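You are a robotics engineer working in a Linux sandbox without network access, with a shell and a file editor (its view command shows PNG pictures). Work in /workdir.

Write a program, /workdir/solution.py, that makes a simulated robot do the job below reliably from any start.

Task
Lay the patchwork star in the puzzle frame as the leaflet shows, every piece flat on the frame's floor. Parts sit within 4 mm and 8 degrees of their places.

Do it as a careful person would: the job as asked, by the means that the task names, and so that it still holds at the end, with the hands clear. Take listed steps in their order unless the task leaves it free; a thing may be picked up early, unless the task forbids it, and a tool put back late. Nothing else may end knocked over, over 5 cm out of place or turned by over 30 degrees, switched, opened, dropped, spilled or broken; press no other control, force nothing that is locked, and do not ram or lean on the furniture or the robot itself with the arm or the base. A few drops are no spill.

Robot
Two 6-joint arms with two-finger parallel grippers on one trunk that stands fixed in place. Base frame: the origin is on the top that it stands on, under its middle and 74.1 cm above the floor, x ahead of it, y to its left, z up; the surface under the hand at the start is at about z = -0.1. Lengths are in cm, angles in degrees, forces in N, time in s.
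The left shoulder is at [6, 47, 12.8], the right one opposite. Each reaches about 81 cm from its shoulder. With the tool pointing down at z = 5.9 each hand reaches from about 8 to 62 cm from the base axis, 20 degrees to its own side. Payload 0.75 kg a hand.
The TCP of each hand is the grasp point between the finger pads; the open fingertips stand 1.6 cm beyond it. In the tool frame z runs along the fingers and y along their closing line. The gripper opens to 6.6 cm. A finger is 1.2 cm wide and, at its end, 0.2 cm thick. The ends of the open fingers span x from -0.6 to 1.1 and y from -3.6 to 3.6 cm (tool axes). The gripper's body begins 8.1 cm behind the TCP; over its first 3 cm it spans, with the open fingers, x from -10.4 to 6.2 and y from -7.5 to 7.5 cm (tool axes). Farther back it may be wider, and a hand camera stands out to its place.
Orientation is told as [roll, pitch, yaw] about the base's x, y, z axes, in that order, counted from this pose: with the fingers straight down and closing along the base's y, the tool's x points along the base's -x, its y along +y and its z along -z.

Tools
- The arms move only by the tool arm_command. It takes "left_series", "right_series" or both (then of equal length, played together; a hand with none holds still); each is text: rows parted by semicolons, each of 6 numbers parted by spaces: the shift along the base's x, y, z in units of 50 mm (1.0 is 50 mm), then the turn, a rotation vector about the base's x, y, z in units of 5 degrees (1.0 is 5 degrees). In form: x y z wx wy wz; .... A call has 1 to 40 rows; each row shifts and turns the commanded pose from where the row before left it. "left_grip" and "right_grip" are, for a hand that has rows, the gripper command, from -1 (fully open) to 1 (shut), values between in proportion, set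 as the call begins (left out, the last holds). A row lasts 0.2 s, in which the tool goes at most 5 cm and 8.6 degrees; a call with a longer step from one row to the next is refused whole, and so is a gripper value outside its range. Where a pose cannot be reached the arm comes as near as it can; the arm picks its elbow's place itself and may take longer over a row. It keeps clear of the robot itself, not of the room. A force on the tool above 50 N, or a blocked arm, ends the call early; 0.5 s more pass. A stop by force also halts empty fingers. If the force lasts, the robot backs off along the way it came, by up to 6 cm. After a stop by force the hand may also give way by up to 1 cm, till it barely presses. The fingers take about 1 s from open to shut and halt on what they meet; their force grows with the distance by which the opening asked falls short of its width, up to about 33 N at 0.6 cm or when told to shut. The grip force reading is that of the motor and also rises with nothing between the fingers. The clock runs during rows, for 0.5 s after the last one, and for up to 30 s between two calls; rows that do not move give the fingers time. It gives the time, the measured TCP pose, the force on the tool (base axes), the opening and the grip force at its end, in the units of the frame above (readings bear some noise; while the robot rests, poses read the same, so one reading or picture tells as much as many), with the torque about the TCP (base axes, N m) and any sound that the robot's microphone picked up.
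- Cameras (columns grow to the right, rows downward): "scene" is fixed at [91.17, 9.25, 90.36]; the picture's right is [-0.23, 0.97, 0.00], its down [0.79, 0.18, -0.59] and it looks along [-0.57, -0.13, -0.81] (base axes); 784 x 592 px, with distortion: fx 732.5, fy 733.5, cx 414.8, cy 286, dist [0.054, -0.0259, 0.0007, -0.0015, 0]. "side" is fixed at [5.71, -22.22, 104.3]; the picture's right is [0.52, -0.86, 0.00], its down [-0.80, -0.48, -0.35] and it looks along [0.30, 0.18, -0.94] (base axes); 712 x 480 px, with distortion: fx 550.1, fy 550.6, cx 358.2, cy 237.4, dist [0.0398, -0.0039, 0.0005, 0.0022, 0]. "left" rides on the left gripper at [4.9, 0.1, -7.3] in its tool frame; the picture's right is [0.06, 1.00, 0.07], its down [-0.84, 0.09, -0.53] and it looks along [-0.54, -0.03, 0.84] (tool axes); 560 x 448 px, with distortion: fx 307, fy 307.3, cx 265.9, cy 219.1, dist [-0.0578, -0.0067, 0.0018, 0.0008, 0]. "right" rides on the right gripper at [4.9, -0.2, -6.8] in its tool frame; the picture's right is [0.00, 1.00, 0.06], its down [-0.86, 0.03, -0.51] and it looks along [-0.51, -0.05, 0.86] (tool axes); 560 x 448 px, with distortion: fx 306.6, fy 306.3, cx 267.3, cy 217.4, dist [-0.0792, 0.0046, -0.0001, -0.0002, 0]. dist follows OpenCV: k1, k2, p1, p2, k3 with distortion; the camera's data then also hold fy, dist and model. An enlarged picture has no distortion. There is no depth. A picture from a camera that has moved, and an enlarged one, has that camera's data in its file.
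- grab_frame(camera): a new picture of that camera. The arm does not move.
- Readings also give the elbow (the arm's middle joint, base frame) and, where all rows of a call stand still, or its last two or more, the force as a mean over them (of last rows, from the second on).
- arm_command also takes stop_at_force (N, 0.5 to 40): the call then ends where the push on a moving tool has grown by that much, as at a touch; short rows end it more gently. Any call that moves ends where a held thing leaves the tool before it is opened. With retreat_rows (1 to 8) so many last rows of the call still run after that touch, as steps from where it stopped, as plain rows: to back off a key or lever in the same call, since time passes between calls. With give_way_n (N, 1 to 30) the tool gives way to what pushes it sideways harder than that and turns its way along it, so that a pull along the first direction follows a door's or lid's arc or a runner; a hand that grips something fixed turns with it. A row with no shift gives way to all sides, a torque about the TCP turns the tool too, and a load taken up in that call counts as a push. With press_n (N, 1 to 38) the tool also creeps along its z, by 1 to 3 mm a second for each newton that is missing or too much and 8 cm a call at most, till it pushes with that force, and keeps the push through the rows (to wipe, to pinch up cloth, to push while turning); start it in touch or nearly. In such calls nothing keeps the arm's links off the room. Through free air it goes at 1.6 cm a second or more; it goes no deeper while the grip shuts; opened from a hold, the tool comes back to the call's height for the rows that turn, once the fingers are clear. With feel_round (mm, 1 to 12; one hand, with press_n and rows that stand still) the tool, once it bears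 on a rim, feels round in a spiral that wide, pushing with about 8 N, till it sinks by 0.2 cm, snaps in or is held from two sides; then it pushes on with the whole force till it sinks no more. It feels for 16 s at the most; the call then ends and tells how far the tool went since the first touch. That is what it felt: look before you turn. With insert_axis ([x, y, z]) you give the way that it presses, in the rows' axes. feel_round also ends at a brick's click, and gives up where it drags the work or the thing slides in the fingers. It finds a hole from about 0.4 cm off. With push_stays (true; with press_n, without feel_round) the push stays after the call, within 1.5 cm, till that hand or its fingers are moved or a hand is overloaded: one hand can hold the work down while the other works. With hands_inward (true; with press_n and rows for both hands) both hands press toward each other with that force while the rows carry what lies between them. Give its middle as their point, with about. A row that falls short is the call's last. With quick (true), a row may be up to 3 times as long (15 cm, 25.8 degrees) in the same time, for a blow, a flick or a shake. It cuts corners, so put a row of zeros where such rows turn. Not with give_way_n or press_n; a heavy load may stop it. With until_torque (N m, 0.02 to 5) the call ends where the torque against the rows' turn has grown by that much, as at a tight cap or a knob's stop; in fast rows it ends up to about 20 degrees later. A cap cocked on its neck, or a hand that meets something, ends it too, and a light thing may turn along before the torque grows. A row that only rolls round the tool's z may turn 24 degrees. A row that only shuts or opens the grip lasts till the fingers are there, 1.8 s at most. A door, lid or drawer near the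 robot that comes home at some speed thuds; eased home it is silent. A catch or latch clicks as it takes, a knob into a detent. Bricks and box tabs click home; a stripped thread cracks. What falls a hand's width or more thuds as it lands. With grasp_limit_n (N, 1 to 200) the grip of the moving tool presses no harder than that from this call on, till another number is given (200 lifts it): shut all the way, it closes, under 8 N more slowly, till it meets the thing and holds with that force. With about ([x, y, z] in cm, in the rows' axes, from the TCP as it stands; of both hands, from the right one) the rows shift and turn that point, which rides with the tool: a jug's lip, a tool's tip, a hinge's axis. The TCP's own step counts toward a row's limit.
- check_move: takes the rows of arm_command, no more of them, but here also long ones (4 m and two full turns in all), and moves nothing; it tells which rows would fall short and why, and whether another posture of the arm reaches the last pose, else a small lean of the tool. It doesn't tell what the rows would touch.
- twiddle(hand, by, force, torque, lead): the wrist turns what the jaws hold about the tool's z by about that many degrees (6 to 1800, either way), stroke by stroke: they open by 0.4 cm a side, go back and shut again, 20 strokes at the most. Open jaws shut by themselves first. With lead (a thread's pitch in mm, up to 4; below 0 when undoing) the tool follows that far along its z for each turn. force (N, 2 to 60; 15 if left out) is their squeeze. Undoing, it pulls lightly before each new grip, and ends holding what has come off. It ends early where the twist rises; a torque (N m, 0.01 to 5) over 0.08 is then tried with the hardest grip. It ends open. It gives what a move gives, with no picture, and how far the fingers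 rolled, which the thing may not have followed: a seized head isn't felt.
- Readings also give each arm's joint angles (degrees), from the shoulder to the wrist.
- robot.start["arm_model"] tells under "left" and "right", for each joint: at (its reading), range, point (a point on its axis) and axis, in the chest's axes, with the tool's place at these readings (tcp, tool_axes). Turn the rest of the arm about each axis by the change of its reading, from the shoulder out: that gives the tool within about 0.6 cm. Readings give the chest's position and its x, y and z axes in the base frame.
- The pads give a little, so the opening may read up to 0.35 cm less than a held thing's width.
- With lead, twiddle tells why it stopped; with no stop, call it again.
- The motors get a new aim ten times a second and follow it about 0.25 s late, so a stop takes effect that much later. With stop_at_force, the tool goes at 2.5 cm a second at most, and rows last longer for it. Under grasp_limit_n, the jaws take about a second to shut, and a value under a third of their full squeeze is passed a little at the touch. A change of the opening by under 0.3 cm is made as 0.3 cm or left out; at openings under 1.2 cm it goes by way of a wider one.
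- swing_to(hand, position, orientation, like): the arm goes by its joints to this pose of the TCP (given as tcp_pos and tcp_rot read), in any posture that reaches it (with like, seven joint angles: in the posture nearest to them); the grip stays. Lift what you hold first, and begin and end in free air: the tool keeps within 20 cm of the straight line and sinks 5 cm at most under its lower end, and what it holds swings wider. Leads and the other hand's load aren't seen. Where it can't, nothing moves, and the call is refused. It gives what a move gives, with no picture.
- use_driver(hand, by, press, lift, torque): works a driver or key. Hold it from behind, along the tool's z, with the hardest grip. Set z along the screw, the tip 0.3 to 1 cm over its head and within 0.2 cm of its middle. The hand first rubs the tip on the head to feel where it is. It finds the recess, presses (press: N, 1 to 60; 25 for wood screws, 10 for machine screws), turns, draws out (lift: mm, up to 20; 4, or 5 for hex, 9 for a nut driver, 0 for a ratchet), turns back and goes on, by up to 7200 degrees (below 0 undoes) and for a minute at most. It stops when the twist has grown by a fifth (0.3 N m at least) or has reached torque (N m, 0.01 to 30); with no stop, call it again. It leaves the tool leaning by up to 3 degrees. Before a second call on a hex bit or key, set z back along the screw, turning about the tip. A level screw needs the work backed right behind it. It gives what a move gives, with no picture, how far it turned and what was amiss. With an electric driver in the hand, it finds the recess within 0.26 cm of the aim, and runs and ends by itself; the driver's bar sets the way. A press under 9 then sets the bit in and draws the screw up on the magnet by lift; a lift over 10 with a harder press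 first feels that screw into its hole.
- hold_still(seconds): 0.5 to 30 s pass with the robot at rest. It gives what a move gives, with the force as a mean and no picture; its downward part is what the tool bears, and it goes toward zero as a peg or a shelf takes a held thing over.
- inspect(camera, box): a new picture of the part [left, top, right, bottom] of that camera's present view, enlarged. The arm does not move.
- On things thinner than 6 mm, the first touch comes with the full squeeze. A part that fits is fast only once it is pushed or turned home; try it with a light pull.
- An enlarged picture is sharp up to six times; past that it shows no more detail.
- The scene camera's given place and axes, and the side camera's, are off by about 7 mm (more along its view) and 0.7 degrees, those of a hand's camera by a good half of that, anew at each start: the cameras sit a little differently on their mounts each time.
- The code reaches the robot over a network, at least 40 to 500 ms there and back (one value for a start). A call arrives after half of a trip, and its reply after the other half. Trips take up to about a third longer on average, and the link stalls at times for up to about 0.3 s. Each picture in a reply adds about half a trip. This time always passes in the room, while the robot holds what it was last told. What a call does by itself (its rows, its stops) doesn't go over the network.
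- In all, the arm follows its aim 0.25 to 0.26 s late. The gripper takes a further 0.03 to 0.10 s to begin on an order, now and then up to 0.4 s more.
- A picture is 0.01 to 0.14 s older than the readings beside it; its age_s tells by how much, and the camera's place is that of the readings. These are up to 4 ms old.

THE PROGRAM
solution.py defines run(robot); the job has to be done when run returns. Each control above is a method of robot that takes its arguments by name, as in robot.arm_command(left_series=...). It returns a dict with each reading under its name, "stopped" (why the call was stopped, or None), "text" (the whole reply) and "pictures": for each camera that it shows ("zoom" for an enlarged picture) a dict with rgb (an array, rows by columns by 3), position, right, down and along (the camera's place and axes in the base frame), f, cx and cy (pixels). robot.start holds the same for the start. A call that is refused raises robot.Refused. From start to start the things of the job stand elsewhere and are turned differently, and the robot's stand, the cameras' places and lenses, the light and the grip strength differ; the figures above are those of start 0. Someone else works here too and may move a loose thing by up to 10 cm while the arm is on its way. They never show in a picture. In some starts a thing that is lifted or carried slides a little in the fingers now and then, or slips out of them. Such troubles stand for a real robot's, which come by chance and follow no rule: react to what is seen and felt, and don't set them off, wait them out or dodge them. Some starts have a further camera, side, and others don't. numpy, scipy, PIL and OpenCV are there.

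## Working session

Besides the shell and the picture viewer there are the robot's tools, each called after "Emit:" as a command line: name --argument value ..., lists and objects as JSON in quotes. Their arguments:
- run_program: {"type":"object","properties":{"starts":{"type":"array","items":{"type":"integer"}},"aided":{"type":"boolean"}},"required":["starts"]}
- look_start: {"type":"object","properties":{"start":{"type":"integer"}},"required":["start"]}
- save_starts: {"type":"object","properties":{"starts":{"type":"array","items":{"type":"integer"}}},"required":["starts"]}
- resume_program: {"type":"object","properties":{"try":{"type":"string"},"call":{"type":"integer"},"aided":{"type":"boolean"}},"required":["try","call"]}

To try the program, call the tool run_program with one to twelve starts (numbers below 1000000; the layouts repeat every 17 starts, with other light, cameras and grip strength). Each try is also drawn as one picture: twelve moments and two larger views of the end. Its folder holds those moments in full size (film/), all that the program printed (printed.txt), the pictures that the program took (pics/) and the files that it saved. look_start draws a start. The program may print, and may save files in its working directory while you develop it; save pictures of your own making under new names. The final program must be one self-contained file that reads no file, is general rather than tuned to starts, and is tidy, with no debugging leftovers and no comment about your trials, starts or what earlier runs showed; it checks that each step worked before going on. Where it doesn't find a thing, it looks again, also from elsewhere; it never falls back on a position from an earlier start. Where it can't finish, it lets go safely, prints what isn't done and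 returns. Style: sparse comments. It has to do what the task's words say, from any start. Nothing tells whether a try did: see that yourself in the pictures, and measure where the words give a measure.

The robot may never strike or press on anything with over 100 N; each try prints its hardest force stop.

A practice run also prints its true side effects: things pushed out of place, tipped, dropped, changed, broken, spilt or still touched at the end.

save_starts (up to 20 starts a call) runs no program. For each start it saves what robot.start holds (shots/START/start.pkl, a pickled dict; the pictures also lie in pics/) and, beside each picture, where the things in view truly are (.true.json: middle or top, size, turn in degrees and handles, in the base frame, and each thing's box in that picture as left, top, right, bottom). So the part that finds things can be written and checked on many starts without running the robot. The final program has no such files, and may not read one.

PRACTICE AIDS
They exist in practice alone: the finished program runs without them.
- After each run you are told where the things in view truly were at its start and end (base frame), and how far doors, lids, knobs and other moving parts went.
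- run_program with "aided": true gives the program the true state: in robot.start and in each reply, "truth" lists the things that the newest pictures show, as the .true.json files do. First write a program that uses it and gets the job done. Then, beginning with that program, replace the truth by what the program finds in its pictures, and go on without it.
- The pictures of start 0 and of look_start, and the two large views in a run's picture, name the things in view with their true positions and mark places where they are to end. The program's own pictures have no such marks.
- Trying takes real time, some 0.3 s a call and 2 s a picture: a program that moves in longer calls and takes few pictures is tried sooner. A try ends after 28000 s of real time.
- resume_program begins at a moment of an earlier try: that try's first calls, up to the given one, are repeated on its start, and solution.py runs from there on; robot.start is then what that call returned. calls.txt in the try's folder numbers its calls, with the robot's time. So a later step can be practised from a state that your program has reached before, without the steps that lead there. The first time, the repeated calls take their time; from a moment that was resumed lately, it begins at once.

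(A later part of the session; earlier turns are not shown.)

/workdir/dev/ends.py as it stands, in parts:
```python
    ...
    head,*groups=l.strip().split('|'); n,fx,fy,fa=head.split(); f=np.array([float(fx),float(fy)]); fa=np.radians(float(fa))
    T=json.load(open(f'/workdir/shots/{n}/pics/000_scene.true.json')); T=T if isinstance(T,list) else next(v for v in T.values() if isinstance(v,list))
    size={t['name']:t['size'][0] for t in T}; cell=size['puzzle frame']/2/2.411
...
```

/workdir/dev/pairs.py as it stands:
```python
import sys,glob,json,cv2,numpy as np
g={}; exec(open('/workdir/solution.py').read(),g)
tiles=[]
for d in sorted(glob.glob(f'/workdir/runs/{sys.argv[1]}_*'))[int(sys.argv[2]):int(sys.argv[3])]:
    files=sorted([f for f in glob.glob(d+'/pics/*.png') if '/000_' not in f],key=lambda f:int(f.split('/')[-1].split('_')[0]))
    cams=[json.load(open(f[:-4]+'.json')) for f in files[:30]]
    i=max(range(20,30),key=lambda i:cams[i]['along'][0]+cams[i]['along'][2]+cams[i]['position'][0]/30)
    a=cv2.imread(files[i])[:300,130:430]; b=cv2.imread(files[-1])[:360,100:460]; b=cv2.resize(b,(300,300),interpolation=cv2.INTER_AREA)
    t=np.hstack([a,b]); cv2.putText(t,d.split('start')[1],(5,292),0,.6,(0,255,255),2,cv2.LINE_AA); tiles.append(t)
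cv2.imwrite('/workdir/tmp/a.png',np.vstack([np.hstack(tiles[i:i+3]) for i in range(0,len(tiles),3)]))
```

Emit:
run_program --starts '[2018,2019,2020,2021,2022,51017,73121,120345,250001,404040,777777,912345]'

```text
start 2018: the program ran to its end; ended at 2109 s after 912 calls; force stops 0; side effects: none; picture: runs/034_start2018/film.png
truly, at the start (base frame, cm): puzzle frame middle [41.5, -9.2, 0.1], turned -106.0 degrees; large square middle [47.0, -34.2, 0.9], turned 25.0 degrees; red triangle middle [27.7, 32.7, 0.9], turned 127.0 degrees; red triangle middle [40.8, 29.6, 0.9], turned -116.0 degrees; red triangle middle [48.3, 13.5, 0.9], turned -137.0 degrees; red triangle middle [51.0, -49.4, 0.9], turned -67.0 degrees; blue triangle middle [29.8, 13.9, 0.9], turned 46.0 degrees; blue triangle middle [37.3, 23.6, 0.9], turned 168.0 degrees; blue triangle middle [47.5, 21.6, 0.9], turned -161.0 degrees; blue triangle middle [51.5, -41.0, 0.9], turned -82.0 degrees; large triangle middle [14.5, -23.1, 0.4], turned 136.0 degrees; large triangle middle [29.8, -47.8, 0.9], turned 111.0 degrees; large triangle middle [37.2, -34.3, 0.9], turned -154.0 degrees; large triangle middle [36.0, -46.5, 0.9], turned 161.0 degrees; small square middle [29.0, 21.5, 0.9], turned 9.0 degrees; small square middle [36.7, 13.5, 0.9], turned 75.0 degrees
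truly, at the end (base frame, cm): puzzle frame middle [40.8, -8.7, 0.1], turned -107.0 degrees; large square middle [40.6, -8.8, 1.7], turned -17.0 degrees; red triangle middle [47.5, -8.4, 1.7], turned -107.0 degrees; red triangle middle [34.0, -9.0, 1.7], turned 73.0 degrees; red triangle middle [40.5, -1.9, 1.7], turned -17.0 degrees; red triangle middle [41.0, -15.4, 1.7], turned 164.0 degrees; blue triangle middle [36.8, -14.2, 1.7], turned -107.0 degrees; blue triangle middle [35.3, -4.7, 1.7], turned 163.0 degrees; blue triangle middle [44.6, -3.2, 1.7], turned 74.0 degrees; blue triangle middle [46.2, -12.6, 1.7], turned -16.0 degrees; large triangle middle [32.6, -6.4, 1.7], turned 118.0 degrees; large triangle middle [43.1, -0.5, 1.7], turned 28.0 degrees; large triangle middle [38.4, -16.8, 1.7], turned -152.0 degrees; large triangle middle [48.9, -11.0, 1.7], turned -62.0 degrees; small square middle [32.8, -12.9, 1.7], turned -17.0 degrees; small square middle [36.5, -0.7, 1.7], turned 73.0 degrees
The star is laid.

start 2019: the program ran to its end; ended at 1671 s after 826 calls; force stops 0; side effects: none; picture: runs/034_start2019/film.png
truly, at the start (base frame, cm): puzzle frame middle [38.0, 0.9, 0.5], turned -85.0 degrees; large square middle [40.2, -19.9, 1.3], turned 90.0 degrees; red triangle middle [25.9, 38.1, 1.3], turned -105.0 degrees; red triangle middle [33.3, 33.8, 1.3], turned 38.0 degrees; red triangle middle [32.2, 37.9, 1.3], turned 99.0 degrees; red triangle middle [44.5, -37.6, 1.3], turned -71.0 degrees; blue triangle middle [12.1, 21.0, 0.8], turned -35.0 degrees; blue triangle middle [46.1, 22.8, 1.3], turned -54.0 degrees; blue triangle middle [40.9, 30.1, 1.3], turned 39.0 degrees; blue triangle middle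 [44.2, -29.8, 1.3], turned -103.0 degrees; large triangle middle [9.2, -19.4, 0.8], turned 122.0 degrees; large triangle middle [20.7, -35.5, 1.3], turned 120.0 degrees; large triangle middle [29.2, -22.3, 1.3], turned 146.0 degrees; large triangle middle [33.4, -35.8, 1.3], turned -56.0 degrees; small square middle [22.6, 31.0, 1.3], turned 27.0 degrees; small square middle [36.6, 20.7, 1.3], turned -35.0 degrees
truly, at the end (base frame, cm): puzzle frame middle [37.4, 1.7, 0.5], turned -86.0 degrees; large square middle [37.4, 1.6, 2.2], turned 94.0 degrees; red triangle middle [43.9, 4.5, 2.2], turned -86.0 degrees; red triangle middle [34.5, 8.2, 2.2], turned 4.0 degrees; red triangle middle [30.9, -1.1, 2.2], turned 95.0 degrees; red triangle middle [40.1, -4.9, 2.2], turned -176.0 degrees; blue triangle middle [30.5, 3.3, 2.2], turned -175.0 degrees; blue triangle middle [44.3, -0.2, 2.2], turned 3.0 degrees; blue triangle middle [39.2, 8.5, 2.2], turned 94.0 degrees; blue triangle middle [35.5, -5.2, 2.2], turned -87.0 degrees; large triangle middle [28.5, 0.9, 2.2], turned 140.0 degrees; large triangle middle [36.6, 10.5, 2.2], turned 49.0 degrees; large triangle middle [46.2, 2.3, 2.2], turned -41.0 degrees; large triangle middle [38.0, -7.2, 2.2], turned -131.0 degrees; small square middle [30.2, 7.9, 2.2], turned 4.0 degrees; small square middle [31.2, -5.5, 2.2], turned 4.0 degrees
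The star is laid.

start 2020: the program ran to its end; ended at 1652 s after 798 calls; force stops 0; side effects: none; picture: runs/034_start2020/film.png
truly, at the start (base frame, cm): puzzle frame middle [39.2, 1.5, 0.7], turned -174.0 degrees; large square middle [46.1, -20.4, 1.6], turned 96.0 degrees; red triangle middle [24.1, 35.9, 1.6], turned -88.0 degrees; red triangle middle [35.5, 31.0, 1.6], turned -88.0 degrees; red triangle middle [27.2, 20.5, 1.6], turned 3.0 degrees; red triangle middle [47.7, -35.2, 1.6], turned 95.0 degrees; blue triangle middle [44.4, 21.9, 1.6], turned 96.0 degrees; blue triangle middle [31.9, 37.3, 1.6], turned 81.0 degrees; blue triangle middle [41.2, 28.6, 1.6], turned 121.0 degrees; blue triangle middle [48.5, -30.4, 1.6], turned -164.0 degrees; large triangle middle [14.9, -31.9, 1.0], turned 175.0 degrees; large triangle middle [26.7, -32.9, 1.6], turned 163.0 degrees; large triangle middle [31.4, -24.6, 1.6], turned -166.0 degrees; large triangle middle [33.4, -34.8, 1.6], turned 107.0 degrees; small square middle [24.1, 27.8, 1.6], turned 19.0 degrees; small square middle [36.5, 19.9, 1.6], turned 179.0 degrees
truly, at the end (base frame, cm): puzzle frame middle [38.8, 1.7, 0.7], turned -174.0 degrees; large square middle [38.7, 1.6, 2.5], turned 96.0 degrees; red triangle middle [35.7, 8.4, 2.5], turned 6.0 degrees; red triangle middle [45.5, 4.8, 2.5], turned -84.0 degrees; red triangle middle [32.1, -1.4, 2.5], turned 95.0 degrees; red triangle middle [41.8, -5.0, 2.5], turned -174.0 degrees; blue triangle middle [40.5, 8.9, 2.5], turned 95.0 degrees; blue triangle middle [45.9, 0.0, 2.5], turned 6.0 degrees; blue triangle middle [31.6, 3.4, 2.5], turned -175.0 degrees; blue triangle middle [37.0, -5.5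, 2.5], turned -84.0 degrees; large triangle middle [39.5, -7.5, 2.5], turned -129.0 degrees; large triangle middle [29.6, 0.9, 2.5], turned 140.0 degrees; large triangle middle [47.9, 2.5, 2.5], turned -39.0 degrees; large triangle middle [37.8, 10.8, 2.5], turned 51.0 degrees; small square middle [31.2, 7.9, 2.5], turned 6.0 degrees; small square middle [32.5, -5.9, 2.5], turned -174.0 degrees
The star is laid.

start 2021: the program ran to its end; ended at 1635 s after 908 calls; force stops 0; side effects: none; picture: runs/034_start2021/film.png
truly, at the start (base frame, cm): puzzle frame middle [36.2, -11.5, 0.9], turned 7.0 degrees; large square middle [45.2, -32.4, 1.7], turned 92.0 degrees; red triangle middle [35.9, 22.7, 1.7], turned -88.0 degrees; red triangle middle [47.2, 21.2, 1.7], turned 173.0 degrees; red triangle middle [44.0, 13.8, 1.7], turned 132.0 degrees; red triangle middle [46.5, -49.4, 1.7], turned 126.0 degrees; blue triangle middle [27.3, 13.9, 1.7], turned 109.0 degrees; blue triangle middle [35.5, 30.0, 1.7], turned 146.0 degrees; blue triangle middle [26.3, 30.4, 1.7], turned -21.0 degrees; blue triangle middle [48.9, -41.6, 1.7], turned -88.0 degrees; large triangle middle [28.7, -36.0, 1.7], turned -35.0 degrees; large triangle middle [30.3, -47.8, 1.7], turned -62.0 degrees; large triangle middle [32.2, -34.4, 1.7], turned 137.0 degrees; large triangle middle [36.3, -47.8, 1.7], turned -34.0 degrees; small square middle [27.7, 21.4, 1.7], turned 92.0 degrees; small square middle [37.9, 14.0, 1.7], turned 153.0 degrees
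truly, at the end (base frame, cm): puzzle frame middle [35.7, -11.2, 0.9], turned 7.0 degrees; large square middle [35.5, -11.2, 2.7], turned 97.0 degrees; red triangle middle [28.9, -14.5, 2.7], turned 97.0 degrees; red triangle middle [42.5, -7.9, 2.7], turned -83.0 degrees; red triangle middle [32.3, -4.5, 2.7], turned 7.0 degrees; red triangle middle [39.0, -18.0, 2.7], turned -173.0 degrees; blue triangle middle [43.0, -12.7, 2.7], turned 8.0 degrees; blue triangle middle [28.3, -9.8, 2.7], turned -173.0 degrees; blue triangle middle [36.9, -3.9, 2.7], turned 97.0 degrees; blue triangle middle [34.1, -18.6, 2.7], turned -84.0 degrees; large triangle middle [34.3, -1.9, 2.7], turned 52.0 degrees; large triangle middle [36.9, -20.6, 2.7], turned -128.0 degrees; large triangle middle [26.3, -12.5, 2.7], turned 142.0 degrees; large triangle middle [45.0, -9.9, 2.7], turned -38.0 degrees; small square middle [27.8, -5.0, 2.7], turned 97.0 degrees; small square middle [41.9, -3.3, 2.7], turned -173.0 degrees
The star is laid.

start 2022: the program ran to its end; ended at 2398 s after 1223 calls; force stops 0; side effects: none; picture: runs/034_start2022/film.png
truly, at the start (base frame, cm): puzzle frame middle [37.1, -4.1, 1.0], turned 17.0 degrees; large square middle [40.5, -32.5, 1.8], turned -121.0 degrees; red triangle middle [27.5, 35.7, 1.8], turned -47.0 degrees; red triangle middle [37.0, 24.1, 1.8], turned -163.0 degrees; red triangle middle [42.9, 16.4, 1.8], turned -88.0 degrees; red triangle middle [36.4, 18.9, 1.8], turned -17.0 degrees; blue triangle middle [28.5, 18.6, 1.8], turned 26.0 degrees; blue triangle middle [37.0, 31.0, 1.8], turned -175.0 degrees; blue triangle middle [44.0, 26.0, 1.8], turned -60.0 degrees; blue triangle middle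 [44.0, -43.2, 1.8], turned -145.0 degrees; large triangle middle [21.1, -35.4, 1.8], turned 108.0 degrees; large triangle middle [25.2, -48.7, 1.8], turned 1.0 degrees; large triangle middle [29.9, -31.3, 1.8], turned 66.0 degrees; large triangle middle [30.0, -47.2, 1.8], turned 144.0 degrees; small square middle [12.3, 16.4, 1.3], turned 60.0 degrees; small square middle [37.5, -45.6, 1.8], turned 32.0 degrees
truly, at the end (base frame, cm): puzzle frame middle [35.7, -2.7, 1.0], turned 18.0 degrees; large square middle [35.7, -2.7, 2.6], turned -163.0 degrees; red triangle middle [39.7, -8.2, 2.6], turned -163.0 degrees; red triangle middle [30.3, -6.8, 2.6], turned 108.0 degrees; red triangle middle [41.1, 1.4, 2.6], turned -72.0 degrees; red triangle middle [31.6, 2.7, 2.6], turned 17.0 degrees; blue triangle middle [35.8, 4.1, 2.6], turned 108.0 degrees; blue triangle middle [29.0, -2.8, 2.6], turned -162.0 degrees; blue triangle middle [42.4, -2.6, 2.6], turned 18.0 degrees; blue triangle middle [35.6, -9.6, 2.6], turned -73.0 degrees; large triangle middle [27.7, -5.4, 2.6], turned 153.0 degrees; large triangle middle [43.7, 0.1, 2.6], turned -27.0 degrees; large triangle middle [33.0, 5.3, 2.6], turned 63.0 degrees; large triangle middle [38.2, -10.8, 2.6], turned -117.0 degrees; small square middle [27.7, 1.4, 2.6], turned 18.0 degrees; small square middle [31.6, -10.8, 2.6], turned 18.0 degrees
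The star is laid.

start 51017: the program ran to its end; ended at 1916 s after 890 calls; force stops 0; side effects: none; picture: runs/034_start51017/film.png
truly, at the start (base frame, cm): puzzle frame middle [35.3, 1.4, 1.0], turned -97.0 degrees; large square middle [45.9, -27.1, 1.7], turned 55.0 degrees; red triangle middle [40.6, 36.1, 1.7], turned -97.0 degrees; red triangle middle [39.1, 30.1, 1.7], turned 160.0 degrees; red triangle middle [50.4, 20.6, 1.7], turned -95.0 degrees; red triangle middle [41.1, -40.2, 1.7], turned -83.0 degrees; blue triangle middle [30.4, 21.7, 1.7], turned 140.0 degrees; blue triangle middle [30.3, 37.2, 1.7], turned -35.0 degrees; blue triangle middle [47.7, 28.2, 1.7], turned -120.0 degrees; blue triangle middle [49.8, -35.1, 1.7], turned -115.0 degrees; large triangle middle [29.6, -21.4, 1.7], turned 141.0 degrees; large triangle middle [14.2, -23.8, 1.2], turned -40.0 degrees; large triangle middle [34.6, -24.4, 1.7], turned 76.0 degrees; large triangle middle [34.2, -37.1, 1.7], turned 175.0 degrees; small square middle [14.3, 24.9, 1.2], turned 13.0 degrees; small square middle [42.1, 20.6, 1.7], turned -152.0 degrees
truly, at the end (base frame, cm): puzzle frame middle [35.5, 1.8, 1.0], turned -99.0 degrees; large square middle [35.5, 1.8, 2.5], turned 81.0 degrees; red triangle middle [34.4, 8.4, 2.5], turned -9.0 degrees; red triangle middle [29.0, 0.7, 2.5], turned 81.0 degrees; red triangle middle [42.0, 3.0, 2.5], turned -100.0 degrees; red triangle middle [36.5, -4.7, 2.5], turned 171.0 degrees; blue triangle middle [29.6, 4.8, 2.5], turned 171.0 degrees; blue triangle middle [38.6, 7.8, 2.5], turned 80.0 degrees; blue triangle middle [32.3, -4.0, 2.5], turned -99.0 degrees; blue triangle middle [41.4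, -1.3, 2.5], turned -9.0 degrees; large triangle middle [27.2, 3.0, 2.5], turned 126.0 degrees; large triangle middle [36.8, 10.1, 2.5], turned 36.0 degrees; large triangle middle [43.7, 0.4, 2.5], turned -54.0 degrees; large triangle middle [34.1, -6.4, 2.5], turned -144.0 degrees; small square middle [28.3, -3.4, 2.5], turned -9.0 degrees; small square middle [42.7, 7.0, 2.5], turned 171.0 degrees
The star is laid.

start 73121: the program ran to its end; ended at 1850 s after 888 calls; force stops 0; side effects: none; picture: runs/034_start73121/film.png
truly, at the start (base frame, cm): puzzle frame middle [35.9, 0.0, 0.7], turned -86.0 degrees; large square middle [43.6, -23.1, 1.5], turned 81.0 degrees; red triangle middle [23.4, 34.7, 1.5], turned -57.0 degrees; red triangle middle [47.7, -34.6, 1.5], turned -76.0 degrees; red triangle middle [43.2, 19.3, 1.5], turned -131.0 degrees; red triangle middle [48.8, -37.2, 1.5], turned 110.0 degrees; blue triangle middle [28.5, 20.1, 1.5], turned 4.0 degrees; blue triangle middle [33.7, 39.2, 1.5], turned 11.0 degrees; blue triangle middle [34.0, 31.8, 1.5], turned 44.0 degrees; blue triangle middle [42.0, 31.3, 1.5], turned 41.0 degrees; large triangle middle [13.3, -21.1, 1.0], turned 144.0 degrees; large triangle middle [26.2, -40.3, 1.5], turned 144.0 degrees; large triangle middle [36.3, -25.9, 1.5], turned -43.0 degrees; large triangle middle [34.0, -40.2, 1.5], turned -170.0 degrees; small square middle [10.2, 12.9, 1.0], turned -70.0 degrees; small square middle [32.4, 22.8, 1.5], turned 59.0 degrees
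truly, at the end (base frame, cm): puzzle frame middle [35.5, -0.2, 0.7], turned -86.0 degrees; large square middle [35.5, -0.3, 2.3], turned 93.0 degrees; red triangle middle [32.8, 6.3, 2.3], turned 3.0 degrees; red triangle middle [38.2, -6.7, 2.3], turned -176.0 degrees; red triangle middle [42.0, 2.4, 2.3], turned -86.0 degrees; red triangle middle [29.0, -2.9, 2.3], turned 94.0 degrees; blue triangle middle [33.7, -7.0, 2.3], turned -87.0 degrees; blue triangle middle [42.3, -2.1, 2.3], turned 4.0 degrees; blue triangle middle [28.7, 1.7, 2.3], turned -176.0 degrees; blue triangle middle [37.3, 6.6, 2.3], turned 92.0 degrees; large triangle middle [34.8, 8.6, 2.3], turned 49.0 degrees; large triangle middle [26.7, -0.6, 2.3], turned 139.0 degrees; large triangle middle [44.3, 0.2, 2.3], turned -41.0 degrees; large triangle middle [36.0, -9.0, 2.3], turned -131.0 degrees; small square middle [29.2, -7.2, 2.3], turned -86.0 degrees; small square middle [28.4, 6.0, 2.3], turned 94.0 degrees
The star is laid.

start 120345: the program ran to its end; ended at 1357 s after 704 calls; force stops 0; side effects: none; picture: runs/034_start120345/film.png
truly, at the start (base frame, cm): puzzle frame middle [32.8, -2.3, 0.8], turned -85.0 degrees; large square middle [44.2, -30.2, 1.6], turned 94.0 degrees; red triangle middle [26.3, 20.1, 1.6], turned -95.0 degrees; red triangle middle [44.5, 28.8, 1.6], turned -171.0 degrees; red triangle middle [46.7, 18.8, 1.6], turned -171.0 degrees; red triangle middle [47.8, -45.3, 1.6], turned 99.0 degrees; blue triangle middle [27.8, 35.8, 1.6], turned -16.0 degrees; blue triangle middle [33.8, 36.7, 1.6], turned -171.0 degrees; blue triangle middle [35.9, 25.5, 1.6], turned 135.0 degrees; blue triangle middle [47.8, -38.7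, 1.6], turned -78.0 degrees; large triangle middle [26.7, -31.4, 1.6], turned 122.0 degrees; large triangle middle [25.2, -41.8, 1.6], turned 143.0 degrees; large triangle middle [37.1, -28.7, 1.6], turned -47.0 degrees; large triangle middle [36.1, -42.6, 1.6], turned -40.0 degrees; small square middle [26.3, 27.5, 1.6], turned -40.0 degrees; small square middle [38.5, 17.1, 1.6], turned 27.0 degrees
truly, at the end (base frame, cm): puzzle frame middle [32.7, -2.3, 0.8], turned -85.0 degrees; large square middle [32.8, -2.2, 2.7], turned 95.0 degrees; red triangle middle [29.6, 4.9, 2.7], turned 5.0 degrees; red triangle middle [25.7, -5.3, 2.7], turned 95.0 degrees; red triangle middle [39.8, 0.9, 2.7], turned -85.0 degrees; red triangle middle [35.7, -9.4, 2.7], turned -175.0 degrees; blue triangle middle [40.3, -4.2, 2.7], turned 5.0 degrees; blue triangle middle [25.2, -0.4, 2.7], turned -175.0 degrees; blue triangle middle [34.6, 5.3, 2.7], turned 94.0 degrees; blue triangle middle [30.9, -9.8, 2.7], turned -86.0 degrees; large triangle middle [31.9, 7.4, 2.7], turned 50.0 degrees; large triangle middle [23.0, -3.1, 2.7], turned 140.0 degrees; large triangle middle [33.5, -12.0, 2.7], turned -130.0 degrees; large triangle middle [42.4, -1.5, 2.7], turned -40.0 degrees; small square middle [24.8, 4.4, 2.7], turned 5.0 degrees; small square middle [39.4, 5.7, 2.7], turned 5.0 degrees
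The star is laid.

start 250001: the program ran to its end; ended at 2028 s after 1002 calls; force stops 0; side effects: none; picture: runs/034_start250001/film.png
truly, at the start (base frame, cm): puzzle frame middle [37.1, -4.1, 1.0], turned 17.0 degrees; large square middle [40.5, -32.6, 1.8], turned -121.0 degrees; red triangle middle [27.5, 35.7, 1.8], turned -47.0 degrees; red triangle middle [37.0, 24.1, 1.8], turned -163.0 degrees; red triangle middle [42.9, 16.4, 1.8], turned -88.0 degrees; red triangle middle [36.4, 18.9, 1.8], turned -17.0 degrees; blue triangle middle [28.5, 18.6, 1.8], turned 26.0 degrees; blue triangle middle [37.0, 31.0, 1.8], turned -175.0 degrees; blue triangle middle [44.0, 26.0, 1.8], turned -60.0 degrees; blue triangle middle [44.0, -43.2, 1.8], turned -145.0 degrees; large triangle middle [21.1, -35.4, 1.8], turned 108.0 degrees; large triangle middle [25.2, -48.7, 1.8], turned 1.0 degrees; large triangle middle [29.9, -31.3, 1.8], turned 66.0 degrees; large triangle middle [30.0, -47.2, 1.8], turned 144.0 degrees; small square middle [12.3, 16.4, 1.3], turned 60.0 degrees; small square middle [37.5, -45.6, 1.8], turned 32.0 degrees
truly, at the end (base frame, cm): puzzle frame middle [36.7, -3.6, 1.0], turned 16.0 degrees; large square middle [36.6, -3.6, 2.6], turned -164.0 degrees; red triangle middle [40.6, -9.1, 2.6], turned -163.0 degrees; red triangle middle [31.1, -7.5, 2.6], turned 106.0 degrees; red triangle middle [42.2, 0.4, 2.6], turned -73.0 degrees; red triangle middle [32.8, 2.0, 2.6], turned 16.0 degrees; blue triangle middle [36.9, 3.3, 2.6], turned 105.0 degrees; blue triangle middle [29.9, -3.2, 2.6], turned -164.0 degrees; blue triangle middle [43.4, -3.8, 2.6], turned 17.0 degrees; blue triangle middle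 [36.3, -10.4, 2.6], turned -74.0 degrees; large triangle middle [28.5, -6.0, 2.6], turned 151.0 degrees; large triangle middle [44.8, -1.1, 2.6], turned -29.0 degrees; large triangle middle [34.2, 4.6, 2.6], turned 61.0 degrees; large triangle middle [39.0, -11.7, 2.6], turned -119.0 degrees; small square middle [28.7, 0.8, 2.6], turned 16.0 degrees; small square middle [32.3, -11.5, 2.6], turned 16.0 degrees
The star is laid.

start 404040: the program ran to its end; ended at 1704 s after 904 calls; force stops 0; side effects: none; picture: runs/034_start404040/film.png
truly, at the start (base frame, cm): puzzle frame middle [41.1, 4.3, 0.4], turned 107.0 degrees; large square middle [47.8, -20.0, 1.2], turned 6.0 degrees; red triangle middle [27.5, 25.2, 1.2], turned 170.0 degrees; red triangle middle [35.0, 36.1, 1.2], turned 71.0 degrees; red triangle middle [45.6, 26.0, 1.2], turned 171.0 degrees; red triangle middle [48.9, -33.7, 1.2], turned 78.0 degrees; blue triangle middle [21.6, 41.1, 1.2], turned 31.0 degrees; blue triangle middle [35.7, 43.1, 1.2], turned -92.0 degrees; blue triangle middle [42.3, 35.3, 1.2], turned -123.0 degrees; blue triangle middle [34.0, 29.0, 1.2], turned 43.0 degrees; large triangle middle [30.9, -18.5, 1.2], turned -58.0 degrees; large triangle middle [29.4, -34.3, 1.2], turned 160.0 degrees; large triangle middle [36.5, -20.8, 1.2], turned -38.0 degrees; large triangle middle [35.9, -33.1, 1.2], turned 152.0 degrees; small square middle [26.0, 33.1, 1.2], turned -179.0 degrees; small square middle [43.0, -34.8, 1.2], turned 167.0 degrees
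truly, at the end (base frame, cm): puzzle frame middle [40.9, 4.3, 0.4], turned 106.0 degrees; large square middle [40.8, 4.3, 2.0], turned 16.0 degrees; red triangle middle [35.3, 0.5, 2.0], turned 106.0 degrees; red triangle middle [36.9, 9.8, 2.0], turned 16.0 degrees; red triangle middle [46.4, 8.3, 2.0], turned -73.0 degrees; red triangle middle [44.8, -1.2, 2.0], turned -164.0 degrees; blue triangle middle [41.0, 11.0, 2.0], turned 107.0 degrees; blue triangle middle [47.7, 4.0, 2.0], turned 17.0 degrees; blue triangle middle [34.0, 4.7, 2.0], turned -164.0 degrees; blue triangle middle [40.5, -2.5, 2.0], turned -74.0 degrees; large triangle middle [43.1, -3.9, 2.0], turned -119.0 degrees; large triangle middle [49.0, 6.8, 2.0], turned -28.0 degrees; large triangle middle [38.3, 12.4, 2.0], turned 61.0 degrees; large triangle middle [32.6, 2.1, 2.0], turned 151.0 degrees; small square middle [32.9, 8.7, 2.0], turned -164.0 degrees; small square middle [36.5, -3.6, 2.0], turned -164.0 degrees
The star is laid.

start 777777: the program ran to its end; ended at 1688 s after 800 calls; force stops 0; side effects: none; picture: runs/034_start777777/film.png
truly, at the start (base frame, cm): puzzle frame middle [35.6, -5.2, 1.1], turned -100.0 degrees; large square middle [40.5, -28.5, 1.9], turned 98.0 degrees; red triangle middle [42.0, 24.1, 1.9], turned 126.0 degrees; red triangle middle [36.8, 24.4, 1.9], turned 86.0 degrees; red triangle middle [27.0, 35.0, 1.9], turned -106.0 degrees; red triangle middle [40.6, -46.3, 1.9], turned 98.0 degrees; blue triangle middle [16.4, 11.8, 1.4], turned -87.0 degrees; blue triangle middle [33.0, 32.9, 1.9], turned 149.0 degrees; blue triangle middle [46.4, 16.9, 1.9], turned -22.0 degrees; blue triangle middle [43.9,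 -39.8, 1.9], turned -123.0 degrees; large triangle middle [8.8, -19.4, 1.4], turned 58.0 degrees; large triangle middle [8.7, -30.6, 1.4], turned 167.0 degrees; large triangle middle [31.0, -30.1, 1.9], turned -11.0 degrees; large triangle middle [25.3, -42.3, 1.9], turned 26.0 degrees; small square middle [27.7, 25.6, 1.9], turned -139.0 degrees; small square middle [33.8, 16.4, 1.9], turned 108.0 degrees
truly, at the end (base frame, cm): puzzle frame middle [35.3, -4.8, 1.1], turned -101.0 degrees; large square middle [35.3, -4.8, 2.8], turned 80.0 degrees; red triangle middle [34.2, 2.7, 2.8], turned -11.0 degrees; red triangle middle [27.9, -5.8, 2.8], turned 81.0 degrees; red triangle middle [42.7, -3.6, 2.8], turned -100.0 degrees; red triangle middle [36.3, -12.2, 2.8], turned 169.0 degrees; blue triangle middle [31.5, -11.3, 2.8], turned -100.0 degrees; blue triangle middle [28.8, -1.0, 2.8], turned 169.0 degrees; blue triangle middle [39.1, 1.8, 2.8], turned 80.0 degrees; blue triangle middle [41.8, -8.4, 2.8], turned -10.0 degrees; large triangle middle [26.1, -2.9, 2.8], turned 124.0 degrees; large triangle middle [33.5, -14.0, 2.8], turned -146.0 degrees; large triangle middle [37.0, 4.5, 2.8], turned 34.0 degrees; large triangle middle [44.6, -6.4, 2.8], turned -56.0 degrees; small square middle [27.0, -10.5, 2.8], turned -101.0 degrees; small square middle [29.6, 3.5, 2.8], turned 79.0 degrees
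The star is laid.

start 912345: the program ran to its end; ended at 1996 s after 1068 calls; force stops 0; side effects: none; picture: runs/034_start912345/film.png
truly, at the start (base frame, cm): puzzle frame middle [36.7, -7.5, 0.3], turned -79.0 degrees; large square middle [38.8, -32.4, 1.0], turned -146.0 degrees; red triangle middle [15.3, 20.1, 0.6], turned 82.0 degrees; red triangle middle [44.8, 16.3, 1.0], turned 94.0 degrees; red triangle middle [39.3, 33.1, 1.0], turned -170.0 degrees; red triangle middle [38.6, -47.7, 1.0], turned 98.0 degrees; blue triangle middle [29.1, 16.8, 1.0], turned 77.0 degrees; blue triangle middle [38.2, 26.4, 1.0], turned -81.0 degrees; blue triangle middle [45.1, 22.8, 1.0], turned 20.0 degrees; blue triangle middle [40.6, -42.7, 1.0], turned 173.0 degrees; large triangle middle [24.3, -29.9, 1.0], turned -32.0 degrees; large triangle middle [22.1, -42.2, 1.0], turned -65.0 degrees; large triangle middle [28.4, -30.1, 1.0], turned 164.0 degrees; large triangle middle [27.2, -40.0, 1.0], turned 96.0 degrees; small square middle [30.4, 23.2, 1.0], turned 176.0 degrees; small square middle [38.9, 16.5, 1.0], turned 52.0 degrees
truly, at the end (base frame, cm): puzzle frame middle [36.5, -7.0, 0.3], turned -80.0 degrees; large square middle [36.5, -7.1, 1.9], turned -80.0 degrees; red triangle middle [33.1, -0.8, 1.9], turned 12.0 degrees; red triangle middle [30.4, -10.3, 1.9], turned 100.0 degrees; red triangle middle [42.6, -3.6, 1.9], turned -80.0 degrees; red triangle middle [39.9, -13.2, 1.9], turned -170.0 degrees; blue triangle middle [37.6, -0.1, 1.9], turned 100.0 degrees; blue triangle middle [29.5, -5.9, 1.9], turned -171.0 degrees; blue triangle middle [43.5, -8.0, 1.9], turned 9.0 degrees; blue triangle middle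 [35.5, -14.0, 1.9], turned -80.0 degrees; large triangle middle [45.2, -5.4, 1.9], turned -35.0 degrees; large triangle middle [35.2, 1.7, 1.9], turned 55.0 degrees; large triangle middle [38.1, -15.7, 1.9], turned -125.0 degrees; large triangle middle [27.8, -8.6, 1.9], turned 145.0 degrees; small square middle [28.8, -1.6, 1.9], turned -170.0 degrees; small square middle [41.9, 0.7, 1.9], turned 10.0 degrees
The star is laid.
```

```bash
cd /workdir; cat > tmp/ends.txt <<'E'
2018 40.8 -8.7 -107|40.6 -8.8 -17|47.5 -8.4 -107;34.0 -9.0 73;40.5 -1.9 -17;41.0 -15.4 164|36.8 -14.2 -107;35.3 -4.7 163;44.6 -3.2 74;46.2 -12.6 -16|32.6 -6.4 118;43.1 -0.5 28;38.4 -16.8 -152;48.9 -11.0 -62|32.8 -12.9 -17;36.5 -0.7 73
2019 37.4 1.7 -86|37.4 1.6 94|43.9 4.5 -86;34.5 8.2 4;30.9 -1.1 95;40.1 -4.9 -176|30.5 3.3 -175;44.3 -0.2 3;39.2 8.5 94;35.5 -5.2 -87|28.5 0.9 140;36.6 10.5 49;46.2 2.3 -41;38.0 -7.2 -131|30.2 7.9 4;31.2 -5.5 4
2020 38.8 1.7 -174|38.7 1.6 96|35.7 8.4 6;45.5 4.8 -84;32.1 -1.4 95;41.8 -5.0 -174|40.5 8.9 95;45.9 0.0 6;31.6 3.4 -175;37.0 -5.5 -84|39.5 -7.5 -129;29.6 0.9 140;47.9 2.5 -39;37.8 10.8 51|31.2 7.9 6;32.5 -5.9 -174
2021 35.7 -11.2 7|35.5 -11.2 97|28.9 -14.5 97;42.5 -7.9 -83;32.3 -4.5 7;39.0 -18.0 -173|43.0 -12.7 8;28.3 -9.8 -173;36.9 -3.9 97;34.1 -18.6 -84|34.3 -1.9 52;36.9 -20.6 -128;26.3 -12.5 142;45.0 -9.9 -38|27.8 -5.0 97;41.9 -3.3 -173
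2022 35.7 -2.7 18|35.7 -2.7 -163|39.7 -8.2 -163;30.3 -6.8 108;41.1 1.4 -72;31.6 2.7 17|35.8 4.1 108;29.0 -2.8 -162;42.4 -2.6 18;35.6 -9.6 -73|27.7 -5.4 153;43.7 0.1 -27;33.0 5.3 63;38.2 -10.8 -117|27.7 1.4 18;31.6 -10.8 18
51017 35.5 1.8 -99|35.5 1.8 81|34.4 8.4 -9;29.0 0.7 81;42.0 3.0 -100;36.5 -4.7 171|29.6 4.8 171;38.6 7.8 80;32.3 -4.0 -99;41.4 -1.3 -9|27.2 3.0 126;36.8 10.1 36;43.7 0.4 -54;34.1 -6.4 -144|28.3 -3.4 -9;42.7 7.0 171
73121 35.5 -0.2 -86|35.5 -0.3 93|32.8 6.3 3;38.2 -6.7 -176;42.0 2.4 -86;29.0 -2.9 94|33.7 -7.0 -87;42.3 -2.1 4;28.7 1.7 -176;37.3 6.6 92|34.8 8.6 49;26.7 -0.6 139;44.3 0.2 -41;36.0 -9.0 -131|29.2 -7.2 -86;28.4 6.0 94
120345 32.7 -2.3 -85|32.8 -2.2 95|29.6 4.9 5;25.7 -5.3 95;39.8 0.9 -85;35.7 -9.4 -175|40.3 -4.2 5;25.2 -0.4 -175;34.6 5.3 94;30.9 -9.8 -86|31.9 7.4 50;23.0 -3.1 140;33.5 -12.0 -130;42.4 -1.5 -40|24.8 4.4 5;39.4 5.7 5
250001 36.7 -3.6 16|36.6 -3.6 -164|40.6 -9.1 -163;31.1 -7.5 106;42.2 0.4 -73;32.8 2.0 16|36.9 3.3 105;29.9 -3.2 -164;43.4 -3.8 17;36.3 -10.4 -74|28.5 -6.0 151;44.8 -1.1 -29;34.2 4.6 61;39.0 -11.7 -119|28.7 0.8 16;32.3 -11.5 16
404040 40.9 4.3 106|40.8 4.3 16|35.3 0.5 106;36.9 9.8 16;46.4 8.3 -73;44.8 -1.2 -164|41.0 11.0 107;47.7 4.0 17;34.0 4.7 -164;40.5 -2.5 -74|43.1 -3.9 -119;49.0 6.8 -28;38.3 12.4 61;32.6 2.1 151|32.9 8.7 -164;36.5 -3.6 -164
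777777 35.3 -4.8 -101|35.3 -4.8 80|34.2 2.7 -11;27.9 -5.8 81;42.7 -3.6 -100;36.3 -12.2 169|31.5 -11.3 -100;28.8 -1.0 169;39.1 1.8 80;41.8 -8.4 -10|26.1 -2.9 124;33.5 -14.0 -146;37.0 4.5 34;44.6 -6.4 -56|27.0 -10.5 -101;29.6 3.5 79
912345 36.5 -7.0 -80|36.5 -7.1 -80|33.1 -0.8 12;30.4 -10.3 100;42.6 -3.6 -80;39.9 -13.2 -170|37.6 -0.1 100;29.5 -5.9 -171;43.5 -8.0 9;35.5 -14.0 -80|45.2 -5.4 -35;35.2 1.7 55;38.1 -15.7 -125;27.8 -8.6 145|28.8 -1.6 -170;41.9 0.7 10
E
sed -i 's#shots/{n}/#shots/{int(n)%17}/#' dev/ends.py; python dev/ends.py
cat > dev/rounds.py <<'E'
import glob,json,sys,numpy as np
for d in sorted(sum((glob.glob(f'/workdir/runs/{a}*') for a in sys.argv[1:]),[])):
    files=sorted([f for f in glob.glob(d+'/pics/*.json') if '/000_' not in f and 'true' not in f],key=lambda f:int(f.split('/')[-1].split('_')[0]))
    C=[json.load(open(f)) for f in files]
    calls=[int(l.split()[0]) for l in open(d+'/calls.txt') if l.strip().endswith('grab_frame')]
    z=np.array([c['position'][2] for c in C]); hits=[]; i=30
    while i<min(len(C),len(calls))-4:
        if (z[i:i+4]>22).all() and calls[i+3]-calls[i]<=9: hits.append(i); i+=8
        else: i+=1
    print(d.split('/')[-1],len(C),len(calls),hits)
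E
python dev/rounds.py 030_start74 030_start77 032_ 034_
```

```text
2018 cell 4.21 mean 1.5 max 2.4 mm, 1 deg
2019 cell 4.42 mean 1.5 max 2.3 mm, 1 deg
2020 cell 4.58 mean 1.6 max 2.8 mm, 1 deg
2021 cell 4.69 mean 1.7 max 2.9 mm, 1 deg
2022 cell 4.23 mean 1.3 max 2.1 mm, 1 deg
51017 cell 4.15 mean 1.1 max 1.9 mm, 1 deg
73121 cell 4.40 mean 1.3 max 2.2 mm, 2 deg
120345 cell 4.85 mean 1.2 max 1.9 mm, 1 deg
250001 cell 4.23 mean 1.4 max 2.5 mm, 1 deg
404040 cell 4.23 mean 1.7 max 2.7 mm, 1 deg
777777 cell 4.69 mean 1.3 max 2.4 mm, 2 deg
912345 cell 4.40 mean 1.1 max 2.3 mm, 2 deg
030_start74 170 170 [98, 108]
030_start77 192 192 [42]
032_start2006 148 148 []
032_start2007 171 171 []
032_start2008 144 144 []
032_start2009 175 175 [30]
032_start2010 169 169 []
032_start2011 204 204 [54]
032_start2012 182 182 []
032_start2013 174 174 []
032_start2014 148 148 []
032_start2015 168 168 []
032_start2016 141 141 []
032_start2017 151 151 []
034_start120345 135 135 []
034_start2018 171 171 []
034_start2019 159 159 []
034_start2020 163 163 []
034_start2021 174 174 []
034_start2022 233 233 []
034_start250001 222 222 [174, 188]
034_start404040 180 180 []
034_start51017 172 172 []
034_start73121 171 171 []
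034_start777777 153 153 []
034_start912345 214 214 [154]
```

```bash
cd /workdir; rm -f tmp/a.png; python dev/pairs.py 034 0 12; ls -la tmp/a.png
```

```text
-rw-r--r-- 1 agent agent 3468978 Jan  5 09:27 tmp/a.png
```

View /workdir/tmp/a.png

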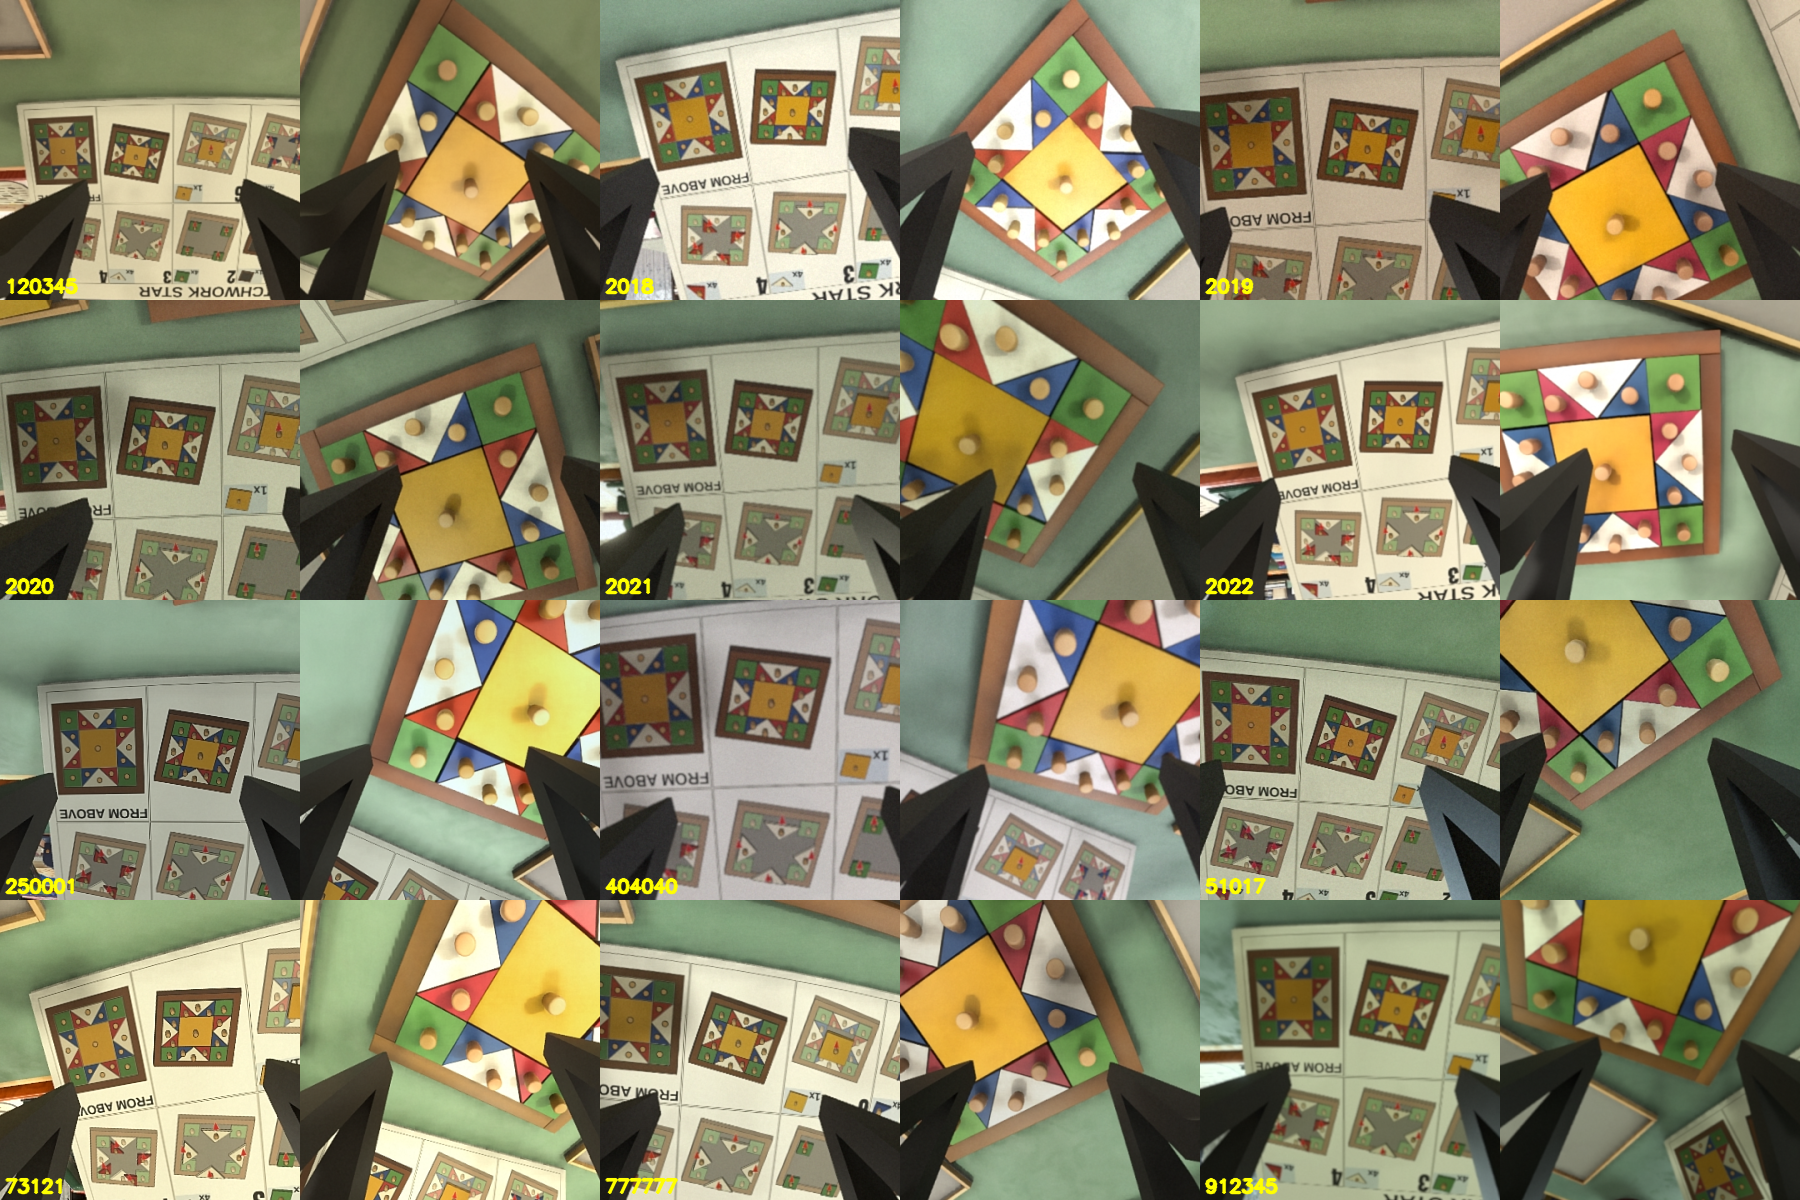

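```bash
cd /workdir; python - <<'E'
import glob,cv2,numpy as np
rows=[]
for d,idx in (('032_start2009',[28,29,30,31,34,38]),('032_start2011',[51,52,53,54,58,60]),('034_start250001',[171,172,173,174,179,181]),('034_start250001',[184,186,187,188,193,195]),('034_start912345',[151,152,153,154,159,161])):
    files=sorted([f for f in glob.glob(f'runs/{d}/pics/*.png') if '/000_' not in f],key=lambda f:int(f.split('/')[-1].split('_')[0]))
    row=[]
    for i in idx:
        im=cv2.resize(cv2.imread(files[i])[:300,80:460],(266,210),interpolation=cv2.INTER_AREA); cv2.putText(im,f'{d[9:]} #{i}',(4,203),0,.5,(0,255,255),1,cv2.LINE_AA); row.append(im)
    rows.append(np.hstack(row))
cv2.imwrite('tmp/b.png',np.vstack(rows))
E
```

```text
(no output)
```

View /workdir/tmp/b.png

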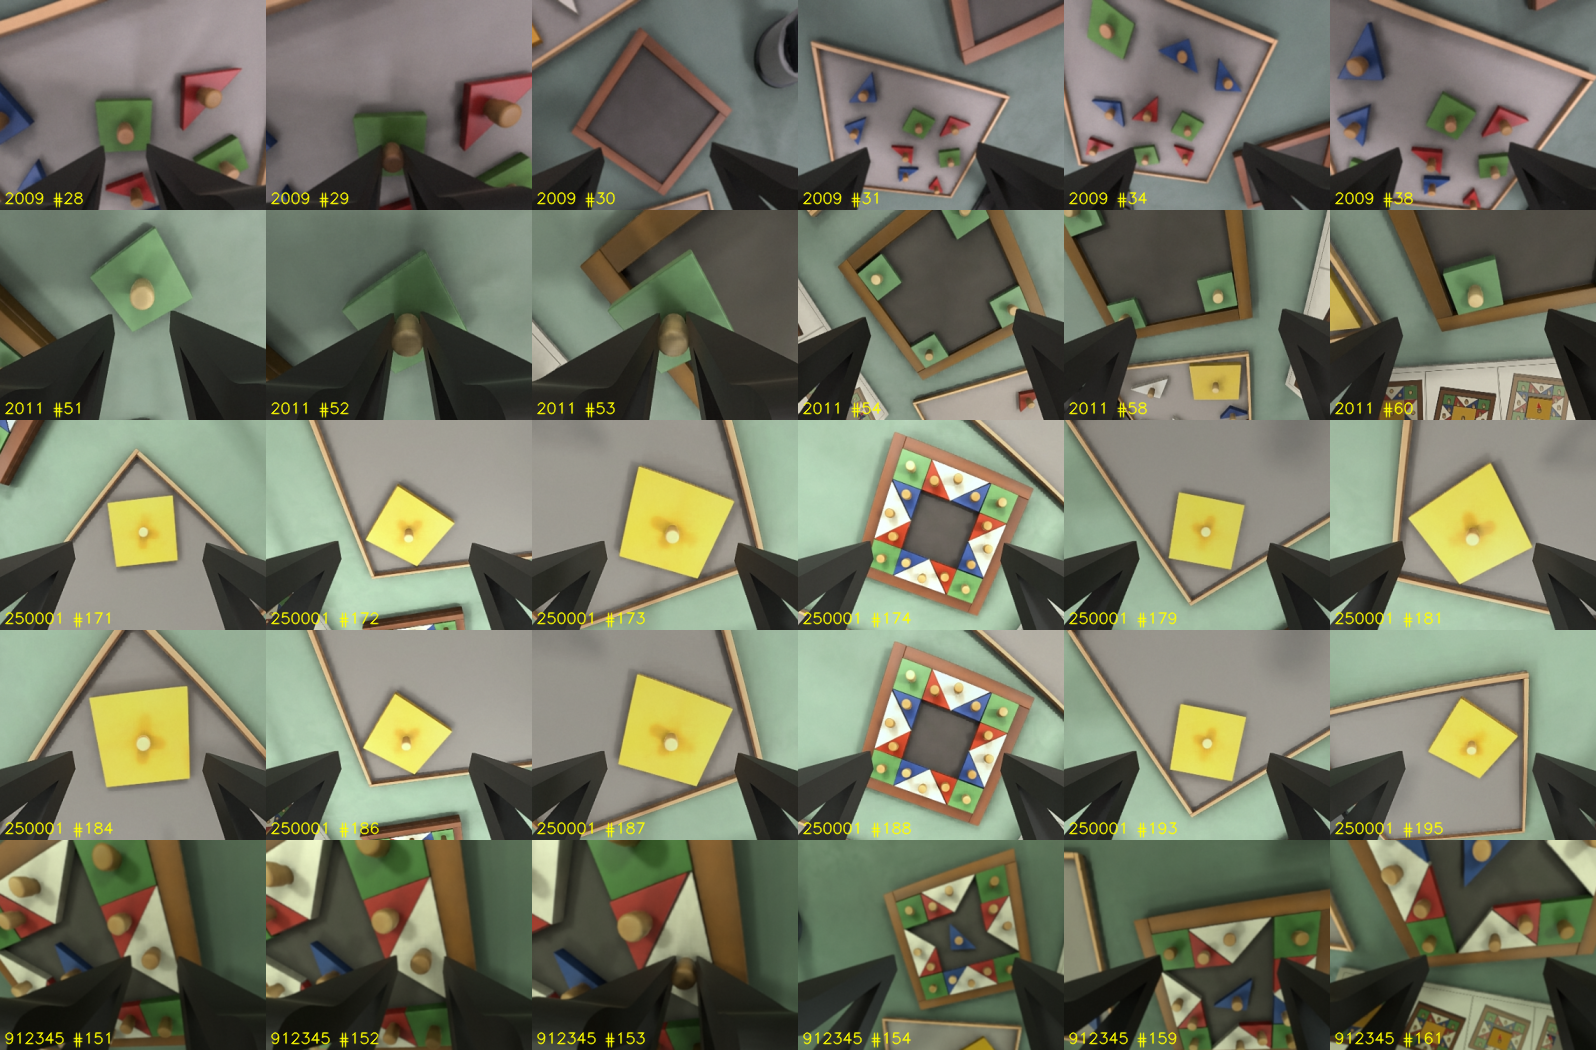

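```bash
cd /workdir; cmp solution.py runs/034_start912345/solution.py && cmp solution.py runs/032_start2006/solution.py && echo same; grep -cE "open\(|pickle|truth|imwrite|_hook" solution.py; wc -l solution.py
```

```text
same
0
1874 solution.py
```

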